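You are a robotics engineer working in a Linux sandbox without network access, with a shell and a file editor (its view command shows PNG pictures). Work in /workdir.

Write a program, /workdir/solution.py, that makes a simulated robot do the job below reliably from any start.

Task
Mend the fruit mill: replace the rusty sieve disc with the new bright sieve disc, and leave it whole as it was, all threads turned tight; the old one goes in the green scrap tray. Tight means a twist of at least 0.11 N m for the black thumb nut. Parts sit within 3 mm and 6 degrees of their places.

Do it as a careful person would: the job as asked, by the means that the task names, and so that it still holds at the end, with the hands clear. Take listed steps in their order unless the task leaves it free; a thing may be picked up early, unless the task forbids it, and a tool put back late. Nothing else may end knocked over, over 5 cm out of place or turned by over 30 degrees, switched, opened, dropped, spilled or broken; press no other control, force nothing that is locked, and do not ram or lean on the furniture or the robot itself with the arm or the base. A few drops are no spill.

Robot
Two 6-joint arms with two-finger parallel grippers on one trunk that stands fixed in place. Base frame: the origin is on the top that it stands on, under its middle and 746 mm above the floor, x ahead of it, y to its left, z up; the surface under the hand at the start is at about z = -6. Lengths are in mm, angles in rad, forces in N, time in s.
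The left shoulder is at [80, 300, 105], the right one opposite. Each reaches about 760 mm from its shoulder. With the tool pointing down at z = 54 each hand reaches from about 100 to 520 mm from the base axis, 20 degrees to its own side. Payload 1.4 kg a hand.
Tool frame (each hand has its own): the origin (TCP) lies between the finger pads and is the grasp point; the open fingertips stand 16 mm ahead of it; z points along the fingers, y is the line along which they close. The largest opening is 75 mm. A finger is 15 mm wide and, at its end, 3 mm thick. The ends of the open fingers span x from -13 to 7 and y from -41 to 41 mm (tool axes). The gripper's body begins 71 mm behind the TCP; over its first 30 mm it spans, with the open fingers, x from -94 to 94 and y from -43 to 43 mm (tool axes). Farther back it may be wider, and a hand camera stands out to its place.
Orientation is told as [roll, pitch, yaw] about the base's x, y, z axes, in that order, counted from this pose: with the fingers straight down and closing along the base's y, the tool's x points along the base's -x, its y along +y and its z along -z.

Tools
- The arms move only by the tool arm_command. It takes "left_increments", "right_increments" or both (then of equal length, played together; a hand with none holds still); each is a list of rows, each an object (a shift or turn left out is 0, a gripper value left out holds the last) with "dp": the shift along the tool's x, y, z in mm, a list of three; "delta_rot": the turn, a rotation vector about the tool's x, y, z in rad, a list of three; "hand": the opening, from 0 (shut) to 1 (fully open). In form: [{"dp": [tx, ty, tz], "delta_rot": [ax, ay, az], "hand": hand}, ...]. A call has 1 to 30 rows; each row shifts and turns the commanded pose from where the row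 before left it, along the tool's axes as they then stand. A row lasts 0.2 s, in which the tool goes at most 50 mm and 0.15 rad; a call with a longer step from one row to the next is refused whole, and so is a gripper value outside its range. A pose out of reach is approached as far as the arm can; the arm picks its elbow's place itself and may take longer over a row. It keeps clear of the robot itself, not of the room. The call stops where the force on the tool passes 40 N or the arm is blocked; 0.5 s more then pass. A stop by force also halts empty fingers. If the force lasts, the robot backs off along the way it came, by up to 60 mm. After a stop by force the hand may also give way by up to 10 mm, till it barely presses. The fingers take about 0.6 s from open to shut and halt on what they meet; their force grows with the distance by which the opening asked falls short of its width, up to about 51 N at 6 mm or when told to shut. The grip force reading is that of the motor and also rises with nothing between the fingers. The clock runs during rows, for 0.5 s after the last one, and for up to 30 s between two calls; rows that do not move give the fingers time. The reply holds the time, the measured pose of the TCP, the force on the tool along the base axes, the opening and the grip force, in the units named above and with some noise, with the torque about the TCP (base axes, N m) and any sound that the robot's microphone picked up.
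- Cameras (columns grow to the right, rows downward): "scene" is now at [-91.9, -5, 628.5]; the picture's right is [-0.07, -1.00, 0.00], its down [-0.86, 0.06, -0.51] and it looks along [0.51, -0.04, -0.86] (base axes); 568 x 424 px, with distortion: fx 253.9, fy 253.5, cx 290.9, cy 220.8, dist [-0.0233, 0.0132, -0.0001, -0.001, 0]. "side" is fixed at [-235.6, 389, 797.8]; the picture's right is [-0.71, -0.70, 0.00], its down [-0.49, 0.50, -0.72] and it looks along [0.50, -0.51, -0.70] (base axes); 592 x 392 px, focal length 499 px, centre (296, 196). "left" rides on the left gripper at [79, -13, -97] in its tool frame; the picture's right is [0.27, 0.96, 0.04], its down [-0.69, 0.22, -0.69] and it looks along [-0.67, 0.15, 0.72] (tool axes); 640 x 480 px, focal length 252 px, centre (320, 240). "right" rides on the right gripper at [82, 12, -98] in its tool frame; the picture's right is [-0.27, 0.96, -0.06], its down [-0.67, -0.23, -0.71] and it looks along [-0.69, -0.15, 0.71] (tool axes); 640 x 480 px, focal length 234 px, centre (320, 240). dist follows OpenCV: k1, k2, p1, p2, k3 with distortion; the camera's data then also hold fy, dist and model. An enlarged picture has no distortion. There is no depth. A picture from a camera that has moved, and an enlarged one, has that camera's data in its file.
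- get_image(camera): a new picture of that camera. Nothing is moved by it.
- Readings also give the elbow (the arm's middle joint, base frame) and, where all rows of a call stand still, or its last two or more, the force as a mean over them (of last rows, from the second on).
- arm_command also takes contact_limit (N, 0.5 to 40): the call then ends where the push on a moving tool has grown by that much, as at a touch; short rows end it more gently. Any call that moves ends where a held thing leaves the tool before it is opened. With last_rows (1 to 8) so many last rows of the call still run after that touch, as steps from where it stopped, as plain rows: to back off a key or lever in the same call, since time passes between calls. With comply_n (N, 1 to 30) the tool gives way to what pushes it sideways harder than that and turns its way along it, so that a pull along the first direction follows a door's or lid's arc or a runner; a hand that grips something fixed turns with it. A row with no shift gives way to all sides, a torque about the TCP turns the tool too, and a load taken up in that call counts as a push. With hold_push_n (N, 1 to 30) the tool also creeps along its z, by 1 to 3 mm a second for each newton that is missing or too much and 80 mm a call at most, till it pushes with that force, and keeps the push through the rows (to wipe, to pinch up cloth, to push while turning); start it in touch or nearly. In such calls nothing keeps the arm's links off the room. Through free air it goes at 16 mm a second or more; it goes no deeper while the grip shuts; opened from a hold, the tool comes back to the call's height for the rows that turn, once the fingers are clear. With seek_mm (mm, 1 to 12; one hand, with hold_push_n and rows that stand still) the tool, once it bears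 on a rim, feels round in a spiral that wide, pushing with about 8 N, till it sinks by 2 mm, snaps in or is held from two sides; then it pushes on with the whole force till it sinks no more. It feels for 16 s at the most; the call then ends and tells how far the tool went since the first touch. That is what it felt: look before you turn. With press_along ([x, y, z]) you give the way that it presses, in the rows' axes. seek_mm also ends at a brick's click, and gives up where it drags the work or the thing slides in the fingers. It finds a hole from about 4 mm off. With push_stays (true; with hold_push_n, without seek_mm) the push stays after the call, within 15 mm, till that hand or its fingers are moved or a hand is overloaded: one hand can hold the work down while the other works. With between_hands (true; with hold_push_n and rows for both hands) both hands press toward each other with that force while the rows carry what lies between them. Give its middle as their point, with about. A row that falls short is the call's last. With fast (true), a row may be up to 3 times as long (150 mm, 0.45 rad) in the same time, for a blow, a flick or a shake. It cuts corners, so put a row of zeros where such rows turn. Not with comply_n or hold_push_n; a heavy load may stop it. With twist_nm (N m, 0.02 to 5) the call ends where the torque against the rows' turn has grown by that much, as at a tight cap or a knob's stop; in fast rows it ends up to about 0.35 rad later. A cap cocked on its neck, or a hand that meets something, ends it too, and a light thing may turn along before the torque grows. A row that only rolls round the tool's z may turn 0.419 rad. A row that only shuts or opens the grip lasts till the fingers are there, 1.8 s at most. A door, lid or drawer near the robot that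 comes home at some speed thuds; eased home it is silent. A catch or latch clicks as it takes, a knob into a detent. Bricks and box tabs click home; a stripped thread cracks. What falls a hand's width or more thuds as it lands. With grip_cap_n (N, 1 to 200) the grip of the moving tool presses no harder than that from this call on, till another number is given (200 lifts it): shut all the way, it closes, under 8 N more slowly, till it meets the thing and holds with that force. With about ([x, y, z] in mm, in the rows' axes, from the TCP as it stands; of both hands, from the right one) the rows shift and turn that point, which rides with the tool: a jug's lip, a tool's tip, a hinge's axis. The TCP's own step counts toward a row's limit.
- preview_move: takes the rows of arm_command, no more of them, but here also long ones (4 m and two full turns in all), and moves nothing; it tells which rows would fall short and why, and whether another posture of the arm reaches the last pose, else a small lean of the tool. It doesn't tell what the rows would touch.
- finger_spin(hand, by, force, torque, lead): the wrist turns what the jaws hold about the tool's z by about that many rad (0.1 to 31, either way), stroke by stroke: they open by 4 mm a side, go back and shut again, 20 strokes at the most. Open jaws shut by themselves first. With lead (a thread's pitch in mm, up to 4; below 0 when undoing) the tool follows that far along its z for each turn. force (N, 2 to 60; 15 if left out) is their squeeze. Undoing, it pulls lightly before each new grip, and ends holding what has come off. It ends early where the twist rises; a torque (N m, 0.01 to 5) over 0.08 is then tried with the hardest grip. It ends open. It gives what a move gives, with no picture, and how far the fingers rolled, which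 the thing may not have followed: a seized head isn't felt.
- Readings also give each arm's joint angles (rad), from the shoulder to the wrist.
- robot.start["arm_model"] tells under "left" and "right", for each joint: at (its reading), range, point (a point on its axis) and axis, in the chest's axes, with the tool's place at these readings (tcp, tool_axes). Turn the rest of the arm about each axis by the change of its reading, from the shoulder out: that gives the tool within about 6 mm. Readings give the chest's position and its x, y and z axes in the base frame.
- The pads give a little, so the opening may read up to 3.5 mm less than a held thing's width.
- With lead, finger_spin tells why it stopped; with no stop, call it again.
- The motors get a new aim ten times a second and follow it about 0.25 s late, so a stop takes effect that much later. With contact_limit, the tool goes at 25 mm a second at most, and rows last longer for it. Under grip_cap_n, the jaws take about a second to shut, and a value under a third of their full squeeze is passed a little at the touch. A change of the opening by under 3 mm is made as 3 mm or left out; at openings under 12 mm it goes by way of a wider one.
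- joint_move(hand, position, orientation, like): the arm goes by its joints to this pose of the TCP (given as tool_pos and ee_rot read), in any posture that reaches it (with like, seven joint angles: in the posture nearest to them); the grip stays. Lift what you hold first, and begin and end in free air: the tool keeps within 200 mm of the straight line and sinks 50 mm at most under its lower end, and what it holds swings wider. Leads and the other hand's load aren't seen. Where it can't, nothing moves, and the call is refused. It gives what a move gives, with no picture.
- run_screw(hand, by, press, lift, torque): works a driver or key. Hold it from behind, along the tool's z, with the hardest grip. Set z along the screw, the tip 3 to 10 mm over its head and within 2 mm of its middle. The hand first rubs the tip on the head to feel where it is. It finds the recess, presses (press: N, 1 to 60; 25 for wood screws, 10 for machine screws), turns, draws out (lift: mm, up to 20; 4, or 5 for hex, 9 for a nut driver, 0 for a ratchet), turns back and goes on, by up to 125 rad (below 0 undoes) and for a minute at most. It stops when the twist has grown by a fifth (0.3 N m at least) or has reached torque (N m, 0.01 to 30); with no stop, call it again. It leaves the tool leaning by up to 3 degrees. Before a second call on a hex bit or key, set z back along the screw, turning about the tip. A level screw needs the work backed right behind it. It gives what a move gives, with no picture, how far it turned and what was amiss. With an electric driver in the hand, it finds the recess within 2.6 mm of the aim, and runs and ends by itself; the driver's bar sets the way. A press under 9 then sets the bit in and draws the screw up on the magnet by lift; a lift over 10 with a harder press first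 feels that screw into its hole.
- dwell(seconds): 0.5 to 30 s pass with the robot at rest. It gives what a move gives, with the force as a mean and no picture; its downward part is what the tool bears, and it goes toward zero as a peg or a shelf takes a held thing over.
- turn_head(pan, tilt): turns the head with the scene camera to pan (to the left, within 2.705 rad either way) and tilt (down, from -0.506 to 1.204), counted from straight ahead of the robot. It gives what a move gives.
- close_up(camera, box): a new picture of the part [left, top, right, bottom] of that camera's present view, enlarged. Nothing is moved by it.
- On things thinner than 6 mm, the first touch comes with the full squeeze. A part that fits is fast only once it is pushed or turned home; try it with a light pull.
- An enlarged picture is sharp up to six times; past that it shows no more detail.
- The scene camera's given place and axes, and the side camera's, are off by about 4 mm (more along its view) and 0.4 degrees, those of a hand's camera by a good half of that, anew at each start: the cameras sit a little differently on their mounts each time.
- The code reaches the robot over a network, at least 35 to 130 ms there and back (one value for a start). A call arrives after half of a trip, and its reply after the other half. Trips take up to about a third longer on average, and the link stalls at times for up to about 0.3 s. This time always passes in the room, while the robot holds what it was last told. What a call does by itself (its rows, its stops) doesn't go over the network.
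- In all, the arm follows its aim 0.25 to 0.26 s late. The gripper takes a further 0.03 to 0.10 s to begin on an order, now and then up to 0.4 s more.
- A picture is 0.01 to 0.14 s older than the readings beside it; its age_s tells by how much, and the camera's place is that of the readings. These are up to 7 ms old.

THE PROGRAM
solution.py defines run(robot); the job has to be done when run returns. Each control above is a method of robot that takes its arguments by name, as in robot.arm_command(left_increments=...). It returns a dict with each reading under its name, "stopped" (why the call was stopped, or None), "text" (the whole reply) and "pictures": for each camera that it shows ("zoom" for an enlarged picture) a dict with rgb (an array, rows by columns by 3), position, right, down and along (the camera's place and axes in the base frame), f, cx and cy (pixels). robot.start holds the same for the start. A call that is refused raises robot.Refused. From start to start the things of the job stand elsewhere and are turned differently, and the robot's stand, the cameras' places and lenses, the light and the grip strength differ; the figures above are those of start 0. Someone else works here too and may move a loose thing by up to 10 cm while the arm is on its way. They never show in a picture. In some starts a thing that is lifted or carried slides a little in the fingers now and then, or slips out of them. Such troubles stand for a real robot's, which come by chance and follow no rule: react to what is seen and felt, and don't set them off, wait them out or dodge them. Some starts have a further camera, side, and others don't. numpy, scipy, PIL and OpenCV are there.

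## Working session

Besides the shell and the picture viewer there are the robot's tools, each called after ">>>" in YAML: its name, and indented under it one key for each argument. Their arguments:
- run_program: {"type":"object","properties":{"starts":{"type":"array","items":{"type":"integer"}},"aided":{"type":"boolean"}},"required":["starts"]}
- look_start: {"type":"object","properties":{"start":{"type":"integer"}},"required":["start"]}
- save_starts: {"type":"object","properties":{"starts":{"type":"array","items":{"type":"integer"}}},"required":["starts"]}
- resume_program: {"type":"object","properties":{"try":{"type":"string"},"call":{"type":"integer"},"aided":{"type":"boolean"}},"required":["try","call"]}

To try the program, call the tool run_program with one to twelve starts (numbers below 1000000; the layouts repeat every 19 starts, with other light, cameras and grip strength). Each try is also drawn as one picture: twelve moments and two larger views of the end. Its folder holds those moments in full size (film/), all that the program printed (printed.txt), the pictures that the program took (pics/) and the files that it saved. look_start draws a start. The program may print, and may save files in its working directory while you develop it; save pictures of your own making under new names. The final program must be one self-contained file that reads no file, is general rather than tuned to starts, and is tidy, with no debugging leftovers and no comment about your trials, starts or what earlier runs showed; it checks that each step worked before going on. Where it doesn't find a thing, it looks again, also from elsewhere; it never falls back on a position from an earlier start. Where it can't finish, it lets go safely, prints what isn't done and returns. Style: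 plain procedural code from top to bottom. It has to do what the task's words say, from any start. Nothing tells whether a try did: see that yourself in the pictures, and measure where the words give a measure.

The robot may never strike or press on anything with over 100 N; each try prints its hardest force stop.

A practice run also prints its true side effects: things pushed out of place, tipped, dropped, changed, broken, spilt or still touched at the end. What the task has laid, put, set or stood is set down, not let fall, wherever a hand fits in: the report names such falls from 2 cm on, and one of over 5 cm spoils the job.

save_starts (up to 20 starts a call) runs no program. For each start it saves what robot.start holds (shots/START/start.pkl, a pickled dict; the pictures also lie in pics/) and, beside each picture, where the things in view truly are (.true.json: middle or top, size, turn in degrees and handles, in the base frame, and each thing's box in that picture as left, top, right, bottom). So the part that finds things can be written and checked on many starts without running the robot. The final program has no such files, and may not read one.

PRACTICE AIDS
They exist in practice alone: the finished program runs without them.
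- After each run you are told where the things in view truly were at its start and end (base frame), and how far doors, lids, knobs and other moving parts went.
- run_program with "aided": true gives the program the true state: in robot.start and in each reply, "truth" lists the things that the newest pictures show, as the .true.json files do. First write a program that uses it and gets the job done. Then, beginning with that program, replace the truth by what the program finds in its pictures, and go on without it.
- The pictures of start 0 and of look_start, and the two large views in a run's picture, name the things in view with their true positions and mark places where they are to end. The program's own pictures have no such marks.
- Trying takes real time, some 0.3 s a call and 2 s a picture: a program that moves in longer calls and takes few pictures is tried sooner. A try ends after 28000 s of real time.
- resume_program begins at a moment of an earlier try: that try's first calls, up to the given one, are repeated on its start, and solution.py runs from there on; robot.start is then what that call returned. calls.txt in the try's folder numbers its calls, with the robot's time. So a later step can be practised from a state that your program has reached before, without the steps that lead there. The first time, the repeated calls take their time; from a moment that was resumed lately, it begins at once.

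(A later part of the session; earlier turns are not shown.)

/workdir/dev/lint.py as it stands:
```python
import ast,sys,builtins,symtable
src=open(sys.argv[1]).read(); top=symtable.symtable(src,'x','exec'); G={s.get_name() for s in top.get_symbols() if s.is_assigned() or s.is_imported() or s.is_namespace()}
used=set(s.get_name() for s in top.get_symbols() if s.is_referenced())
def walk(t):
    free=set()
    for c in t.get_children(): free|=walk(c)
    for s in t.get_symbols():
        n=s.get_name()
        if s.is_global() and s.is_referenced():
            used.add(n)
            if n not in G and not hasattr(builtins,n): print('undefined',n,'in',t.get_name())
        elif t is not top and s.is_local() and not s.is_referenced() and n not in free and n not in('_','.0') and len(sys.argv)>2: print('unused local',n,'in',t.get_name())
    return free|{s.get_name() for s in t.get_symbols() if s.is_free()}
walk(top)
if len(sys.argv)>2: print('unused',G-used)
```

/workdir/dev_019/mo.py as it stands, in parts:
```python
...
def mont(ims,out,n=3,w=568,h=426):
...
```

>>> run_program:
  starts: [3031,3032,3033,3034,3035,3036,3037,3038,3039,3040]
  aided: false

```text
start 3031: the program ran to its end; ended at 958 s after 468 calls; force stops 0; side effects: none; picture: runs/056_start3031/film.png
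truly, at the start (base frame, mm): steel fruit mill middle [315.0, 32.0, 58.0], turned -106.0 degrees; bright sieve disc middle [342.0, 329.0, 13.0], turned -178.0 degrees; paddle crank middle [300.0, -21.0, 83.0], turned -106.0 degrees; black thumb nut middle [304.0, -8.0, 118.0], turned -132.0 degrees; rusty sieve disc middle [304.0, -8.0, 38.0], turned -106.0 degrees; scrap top [362.0, -238.0, -1.0], turned -88.0 degrees; sieve board middle [342.0, 308.0, -1.0], turned -88.0 degrees; green scrap tray middle [362.0, -238.0, 6.0], turned -88.0 degrees; fruit mill leaflet middle [615.0, -246.0, 127.0], turned -81.0 degrees
truly, at the end (base frame, mm): steel fruit mill middle [315.0, 31.0, 58.0], turned -106.0 degrees; bright sieve disc middle [304.0, -9.0, 38.0], turned 29.0 degrees; paddle crank middle [301.0, -22.0, 83.0], turned -105.0 degrees; black thumb nut middle [304.0, -10.0, 116.0], turned -35.0 degrees; rusty sieve disc middle [363.0, -241.0, 8.0], turned -144.0 degrees; scrap top [362.0, -238.0, -1.0], turned -88.0 degrees; sieve board middle [342.0, 308.0, -1.0], turned -88.0 degrees; green scrap tray middle [362.0, -238.0, 6.0], turned -88.0 degrees
The mill is mended; its nut was turned tight with about 0.21 N m.

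start 3032: the program ran to its end; ended at 1000 s after 481 calls; force stops 0; side effects: none; picture: runs/056_start3032/film.png
truly, at the start (base frame, mm): steel fruit mill middle [187.0, 25.0, 56.0], turned -93.0 degrees; bright sieve disc middle [351.0, 310.0, 11.0], turned 143.0 degrees; paddle crank middle [184.0, -30.0, 82.0], turned -93.0 degrees; black thumb nut middle [185.0, -17.0, 116.0], turned 168.0 degrees; rusty sieve disc middle [185.0, -17.0, 36.0], turned -93.0 degrees; scrap top [234.0, -337.0, -3.0], turned -66.0 degrees; sieve board middle [359.0, 291.0, -2.0], turned -130.0 degrees; fruit mill leaflet middle [487.0, -389.0, 126.0], turned -102.0 degrees; green scrap tray middle [234.0, -337.0, 4.0], turned -66.0 degrees
truly, at the end (base frame, mm): steel fruit mill middle [187.0, 23.0, 56.0], turned -93.0 degrees; bright sieve disc middle [185.0, -19.0, 36.0], turned 112.0 degrees; paddle crank middle [183.0, -32.0, 82.0], turned -95.0 degrees; black thumb nut middle [185.0, -19.0, 114.0], turned 73.0 degrees; rusty sieve disc middle [234.0, -340.0, 6.0], turned 129.0 degrees; scrap top [234.0, -337.0, -3.0], turned -66.0 degrees; green scrap tray middle [234.0, -337.0, 4.0], turned -66.0 degrees; fruit mill leaflet middle [487.0, -389.0, 126.0], turned -102.0 degrees; sieve board middle [359.0, 291.0, -2.0], turned -130.0 degrees
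The mill is mended; its nut was turned tight with about 0.23 N m.

start 3033: the program ran to its end; ended at 1068 s after 514 calls; force stops 0; side effects: none; picture: runs/056_start3033/film.png
truly, at the start (base frame, mm): steel fruit mill middle [236.0, 15.0, 61.0], turned -90.0 degrees; bright sieve disc middle [256.0, 337.0, 16.0], turned 160.0 degrees; paddle crank middle [236.0, -40.0, 86.0], turned -90.0 degrees; black thumb nut middle [236.0, -27.0, 120.0], turned -31.0 degrees; rusty sieve disc middle [236.0, -27.0, 41.0], turned -90.0 degrees; scrap top [248.0, -295.0, 2.0], turned -91.0 degrees; fruit mill leaflet middle [542.0, -262.0, 130.0], turned -89.0 degrees; sieve board middle [271.0, 329.0, 2.0], turned -89.0 degrees; green scrap tray middle [248.0, -295.0, 9.0], turned -91.0 degrees
truly, at the end (base frame, mm): steel fruit mill middle [236.0, 13.0, 61.0], turned -90.0 degrees; bright sieve disc middle [236.0, -29.0, 41.0], turned 79.0 degrees; paddle crank middle [236.0, -42.0, 86.0], turned -89.0 degrees; black thumb nut middle [236.0, -29.0, 119.0], turned 46.0 degrees; rusty sieve disc middle [250.0, -301.0, 11.0], turned 155.0 degrees; scrap top [248.0, -295.0, 2.0], turned -91.0 degrees; green scrap tray middle [248.0, -295.0, 9.0], turned -91.0 degrees; sieve board middle [271.0, 329.0, 2.0], turned -89.0 degrees; fruit mill leaflet middle [542.0, -262.0, 130.0], turned -89.0 degrees
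Trouble: the right arm was stopped: stopped in row 8 (right hand): the held thing left the tool; the commanded pose is now the measured one.
The mill is mended; its nut was turned tight with about 0.31 N m.

start 3034: the program ran to its end; ended at 978 s after 471 calls; force stops 0; side effects: none; picture: runs/056_start3034/film.png
truly, at the start (base frame, mm): steel fruit mill middle [247.0, 15.0, 61.0], turned -81.0 degrees; bright sieve disc middle [378.0, 317.0, 16.0], turned -32.0 degrees; paddle crank middle [256.0, -40.0, 86.0], turned -81.0 degrees; black thumb nut middle [254.0, -27.0, 121.0], turned -122.0 degrees; rusty sieve disc middle [254.0, -27.0, 41.0], turned -81.0 degrees; scrap top [307.0, -290.0, 2.0], turned -80.0 degrees; sieve board middle [368.0, 331.0, 2.0], turned -93.0 degrees; green scrap tray middle [307.0, -290.0, 9.0], turned -80.0 degrees; fruit mill leaflet middle [583.0, -245.0, 130.0], turned -93.0 degrees
truly, at the end (base frame, mm): steel fruit mill middle [248.0, 13.0, 61.0], turned -80.0 degrees; bright sieve disc middle [255.0, -28.0, 41.0], turned 167.0 degrees; paddle crank middle [257.0, -41.0, 86.0], turned -81.0 degrees; black thumb nut middle [255.0, -29.0, 119.0], turned -21.0 degrees; rusty sieve disc middle [305.0, -295.0, 11.0], turned -158.0 degrees; scrap top [307.0, -290.0, 2.0], turned -80.0 degrees; green scrap tray middle [307.0, -290.0, 9.0], turned -80.0 degrees; sieve board middle [368.0, 331.0, 2.0], turned -93.0 degrees
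The mill is mended; its nut was turned tight with about 0.31 N m.

start 3035: the program ran to its end; ended at 1058 s after 497 calls; force stops 0; side effects: none; picture: runs/056_start3035/film.png
truly, at the start (base frame, mm): steel fruit mill middle [201.0, 16.0, 60.0], turned -84.0 degrees; bright sieve disc middle [328.0, 350.0, 15.0], turned -166.0 degrees; paddle crank middle [206.0, -39.0, 86.0], turned -84.0 degrees; black thumb nut middle [205.0, -26.0, 118.0], turned -84.0 degrees; rusty sieve disc middle [205.0, -26.0, 40.0], turned -84.0 degrees; scrap top [291.0, -229.0, 1.0], turned -84.0 degrees; sieve board middle [333.0, 337.0, 2.0], turned -91.0 degrees; fruit mill leaflet middle [550.0, -252.0, 130.0], turned -88.0 degrees; green scrap tray middle [291.0, -229.0, 8.0], turned -84.0 degrees
truly, at the end (base frame, mm): steel fruit mill middle [201.0, 16.0, 60.0], turned -84.0 degrees; bright sieve disc middle [205.0, -26.0, 40.0], turned 175.0 degrees; paddle crank middle [206.0, -39.0, 86.0], turned -84.0 degrees; black thumb nut middle [205.0, -26.0, 118.0], turned -31.0 degrees; rusty sieve disc middle [291.0, -229.0, 10.0], turned -172.0 degrees; scrap top [292.0, -229.0, 1.0], turned -84.0 degrees; sieve board middle [333.0, 337.0, 2.0], turned -91.0 degrees; green scrap tray middle [292.0, -229.0, 8.0], turned -84.0 degrees; fruit mill leaflet middle [550.0, -252.0, 130.0], turned -88.0 degrees
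The mill is mended; its nut was turned tight with about 0.20 N m.

start 3036: the program ran to its end; ended at 998 s after 482 calls; force stops 0; side effects: none; picture: runs/056_start3036/film.png
truly, at the start (base frame, mm): steel fruit mill middle [329.0, -20.0, 53.0], turned -58.0 degrees; bright sieve disc middle [288.0, 321.0, 8.0], turned -95.0 degrees; paddle crank middle [358.0, -67.0, 79.0], turned -58.0 degrees; black thumb nut middle [351.0, -56.0, 113.0], turned 155.0 degrees; rusty sieve disc middle [351.0, -56.0, 33.0], turned -58.0 degrees; scrap top [398.0, -328.0, -6.0], turned -65.0 degrees; green scrap tray middle [398.0, -328.0, 1.0], turned -65.0 degrees; sieve board middle [280.0, 311.0, -5.0], turned -107.0 degrees; fruit mill leaflet middle [663.0, -298.0, 123.0], turned -85.0 degrees
truly, at the end (base frame, mm): steel fruit mill middle [329.0, -20.0, 53.0], turned -59.0 degrees; bright sieve disc middle [351.0, -56.0, 33.0], turned 135.0 degrees; paddle crank middle [357.0, -67.0, 79.0], turned -58.0 degrees; black thumb nut middle [350.0, -57.0, 111.0], turned 62.0 degrees; rusty sieve disc middle [400.0, -330.0, 3.0], turned -105.0 degrees; scrap top [398.0, -328.0, -6.0], turned -65.0 degrees; sieve board middle [279.0, 311.0, -5.0], turned -107.0 degrees; green scrap tray middle [398.0, -328.0, 1.0], turned -65.0 degrees
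The mill is mended; its nut was turned tight with about 0.31 N m.

start 3037: the program ran to its end; ended at 1062 s after 499 calls; force stops 0; side effects: none; picture: runs/056_start3037/film.png
truly, at the start (base frame, mm): steel fruit mill middle [328.0, 9.0, 55.0], turned -89.0 degrees; bright sieve disc middle [346.0, 327.0, 10.0], turned -15.0 degrees; paddle crank middle [329.0, -46.0, 80.0], turned -89.0 degrees; black thumb nut middle [329.0, -33.0, 113.0], turned -89.0 degrees; rusty sieve disc middle [329.0, -33.0, 35.0], turned -89.0 degrees; scrap top [300.0, -306.0, -4.0], turned -60.0 degrees; sieve board middle [340.0, 341.0, -4.0], turned -89.0 degrees; green scrap tray middle [300.0, -306.0, 3.0], turned -60.0 degrees; fruit mill leaflet middle [583.0, -254.0, 125.0], turned -86.0 degrees
truly, at the end (base frame, mm): steel fruit mill middle [328.0, 7.0, 55.0], turned -89.0 degrees; bright sieve disc middle [329.0, -35.0, 35.0], turned -110.0 degrees; paddle crank middle [329.0, -48.0, 80.0], turned -89.0 degrees; black thumb nut middle [329.0, -35.0, 113.0], turned -29.0 degrees; rusty sieve disc middle [300.0, -311.0, 5.0], turned -158.0 degrees; scrap top [300.0, -306.0, -4.0], turned -60.0 degrees; green scrap tray middle [300.0, -306.0, 3.0], turned -60.0 degrees; sieve board middle [340.0, 341.0, -4.0], turned -89.0 degrees
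The mill is mended; its nut was turned tight with about 0.32 N m.

start 3038: the program ran to its end; ended at 1096 s after 518 calls; force stops 0; side effects: none; picture: runs/056_start3038/film.png
truly, at the start (base frame, mm): steel fruit mill middle [309.0, 80.0, 61.0], turned -114.0 degrees; bright sieve disc middle [443.0, 285.0, 16.0], turned 31.0 degrees; paddle crank middle [286.0, 30.0, 86.0], turned -114.0 degrees; black thumb nut middle [292.0, 42.0, 119.0], turned 106.0 degrees; rusty sieve disc middle [292.0, 42.0, 41.0], turned -114.0 degrees; scrap top [300.0, -267.0, 2.0], turned -120.0 degrees; sieve board middle [435.0, 305.0, 2.0], turned -121.0 degrees; green scrap tray middle [300.0, -267.0, 9.0], turned -120.0 degrees; fruit mill leaflet middle [570.0, -269.0, 130.0], turned -94.0 degrees
truly, at the end (base frame, mm): steel fruit mill middle [308.0, 80.0, 61.0], turned -114.0 degrees; bright sieve disc middle [291.0, 42.0, 41.0], turned -22.0 degrees; paddle crank middle [286.0, 30.0, 86.0], turned -113.0 degrees; black thumb nut middle [291.0, 41.0, 119.0], turned -3.0 degrees; rusty sieve disc middle [305.0, -276.0, 11.0], turned 178.0 degrees; scrap top [300.0, -267.0, 2.0], turned -120.0 degrees; green scrap tray middle [300.0, -267.0, 9.0], turned -120.0 degrees; sieve board middle [435.0, 305.0, 2.0], turned -121.0 degrees; fruit mill leaflet middle [570.0, -269.0, 130.0], turned -94.0 degrees
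The mill is mended; its nut was turned tight with about 0.27 N m.

start 3039: the program ran to its end; ended at 1068 s after 527 calls; force stops 0; side effects: none; picture: runs/056_start3039/film.png
truly, at the start (base frame, mm): steel fruit mill middle [331.0, 10.0, 59.0], turned -113.0 degrees; bright sieve disc middle [303.0, 320.0, 14.0], turned 0.0 degrees; paddle crank middle [310.0, -41.0, 85.0], turned -113.0 degrees; black thumb nut middle [315.0, -29.0, 117.0], turned -113.0 degrees; rusty sieve disc middle [315.0, -29.0, 39.0], turned -113.0 degrees; scrap top [372.0, -292.0, 0.0], turned -122.0 degrees; green scrap tray middle [372.0, -292.0, 7.0], turned -122.0 degrees; sieve board middle [280.0, 320.0, 1.0], turned -49.0 degrees; fruit mill leaflet middle [639.0, -212.0, 129.0], turned -81.0 degrees
truly, at the end (base frame, mm): steel fruit mill middle [331.0, 6.0, 59.0], turned -110.0 degrees; bright sieve disc middle [317.0, -33.0, 39.0], turned -110.0 degrees; paddle crank middle [312.0, -45.0, 85.0], turned -109.0 degrees; black thumb nut middle [316.0, -33.0, 117.0], turned -46.0 degrees; rusty sieve disc middle [377.0, -294.0, 9.0], turned -156.0 degrees; scrap top [372.0, -292.0, 0.0], turned -122.0 degrees; sieve board middle [280.0, 320.0, 1.0], turned -49.0 degrees; green scrap tray middle [372.0, -292.0, 7.0], turned -122.0 degrees
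The mill is mended; its nut was turned tight with about 0.29 N m.

start 3040: the program ran to its end; ended at 1123 s after 549 calls; force stops 0; side effects: none; picture: runs/056_start3040/film.png
truly, at the start (base frame, mm): steel fruit mill middle [329.0, -112.0, 57.0], turned -51.0 degrees; bright sieve disc middle [217.0, 179.0, 12.0], turned 43.0 degrees; paddle crank middle [364.0, -154.0, 83.0], turned -51.0 degrees; black thumb nut middle [355.0, -144.0, 115.0], turned -51.0 degrees; rusty sieve disc middle [355.0, -144.0, 37.0], turned -51.0 degrees; scrap top [436.0, -374.0, -2.0], turned -74.0 degrees; green scrap tray middle [436.0, -374.0, 5.0], turned -74.0 degrees; sieve board middle [242.0, 166.0, -1.0], turned -60.0 degrees; fruit mill leaflet middle [667.0, -389.0, 127.0], turned -73.0 degrees
truly, at the end (base frame, mm): steel fruit mill middle [329.0, -112.0, 57.0], turned -51.0 degrees; bright sieve disc middle [356.0, -145.0, 37.0], turned -85.0 degrees; paddle crank middle [363.0, -154.0, 83.0], turned -50.0 degrees; black thumb nut middle [355.0, -145.0, 115.0], turned 9.0 degrees; rusty sieve disc middle [445.0, -374.0, 7.0], turned -80.0 degrees; scrap top [436.0, -374.0, -2.0], turned -74.0 degrees; green scrap tray middle [436.0, -374.0, 5.0], turned -74.0 degrees; sieve board middle [242.0, 167.0, -1.0], turned -60.0 degrees
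Trouble: the left arm was stopped: stopped in row 9 (left hand): the held thing left the tool; the commanded pose is now the measured one.
Trouble: the bright disc is not where it was.
The mill is mended; its nut was turned tight with about 0.28 N m.
```

```bash
cd /workdir && md5sum solution.py runs/056_start3040/solution.py runs/055_start3021/solution.py && python3 dev/lint.py solution.py; python3 - <<'EOF'
import glob,sys
sys.path.insert(0,'dev'); from mo import mont
def pick(d,lo,hi): return [f for f in sorted(glob.glob(f'runs/{d}/pics/*_zoom.png')) if lo<=int(f.split('/')[-1][:3])<=hi]
a=pick('056_start3033',255,350)[:20]; b=pick('056_start3040',48,115)[:10]
print(len(a),len(b))
mont(a+b,'dev/z.png',10,180,135)
EOF
```

```text
85231d6200c4750165c02d192e40fa77  solution.py
85231d6200c4750165c02d192e40fa77  runs/056_start3040/solution.py
85231d6200c4750165c02d192e40fa77  runs/055_start3021/solution.py
20 10
```

View /workdir/dev/z.png

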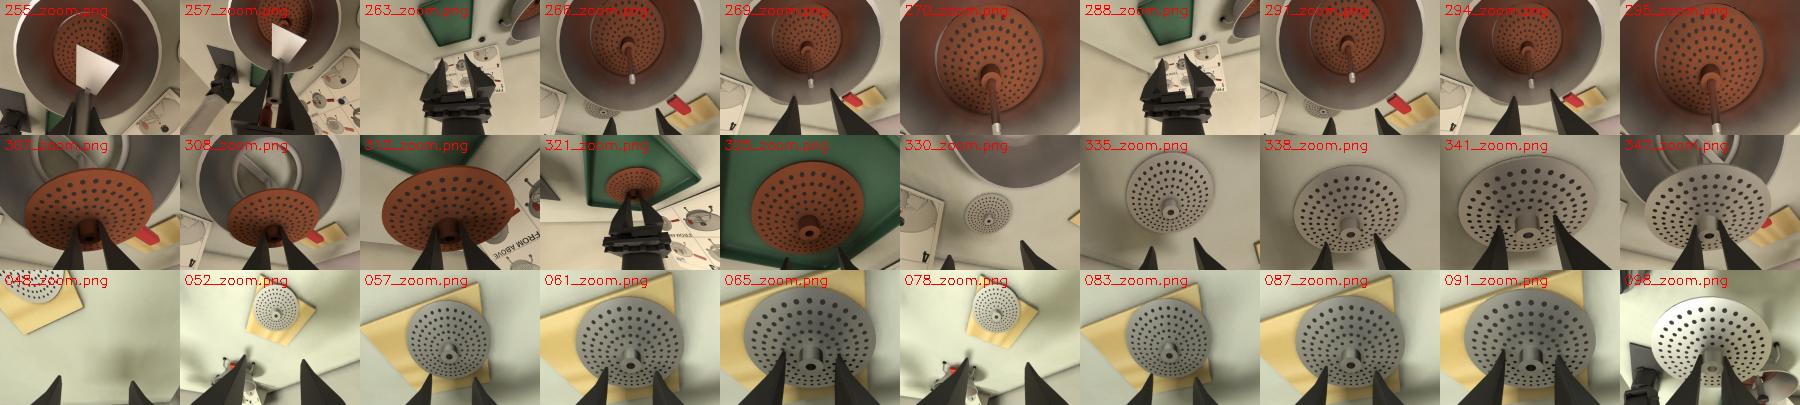

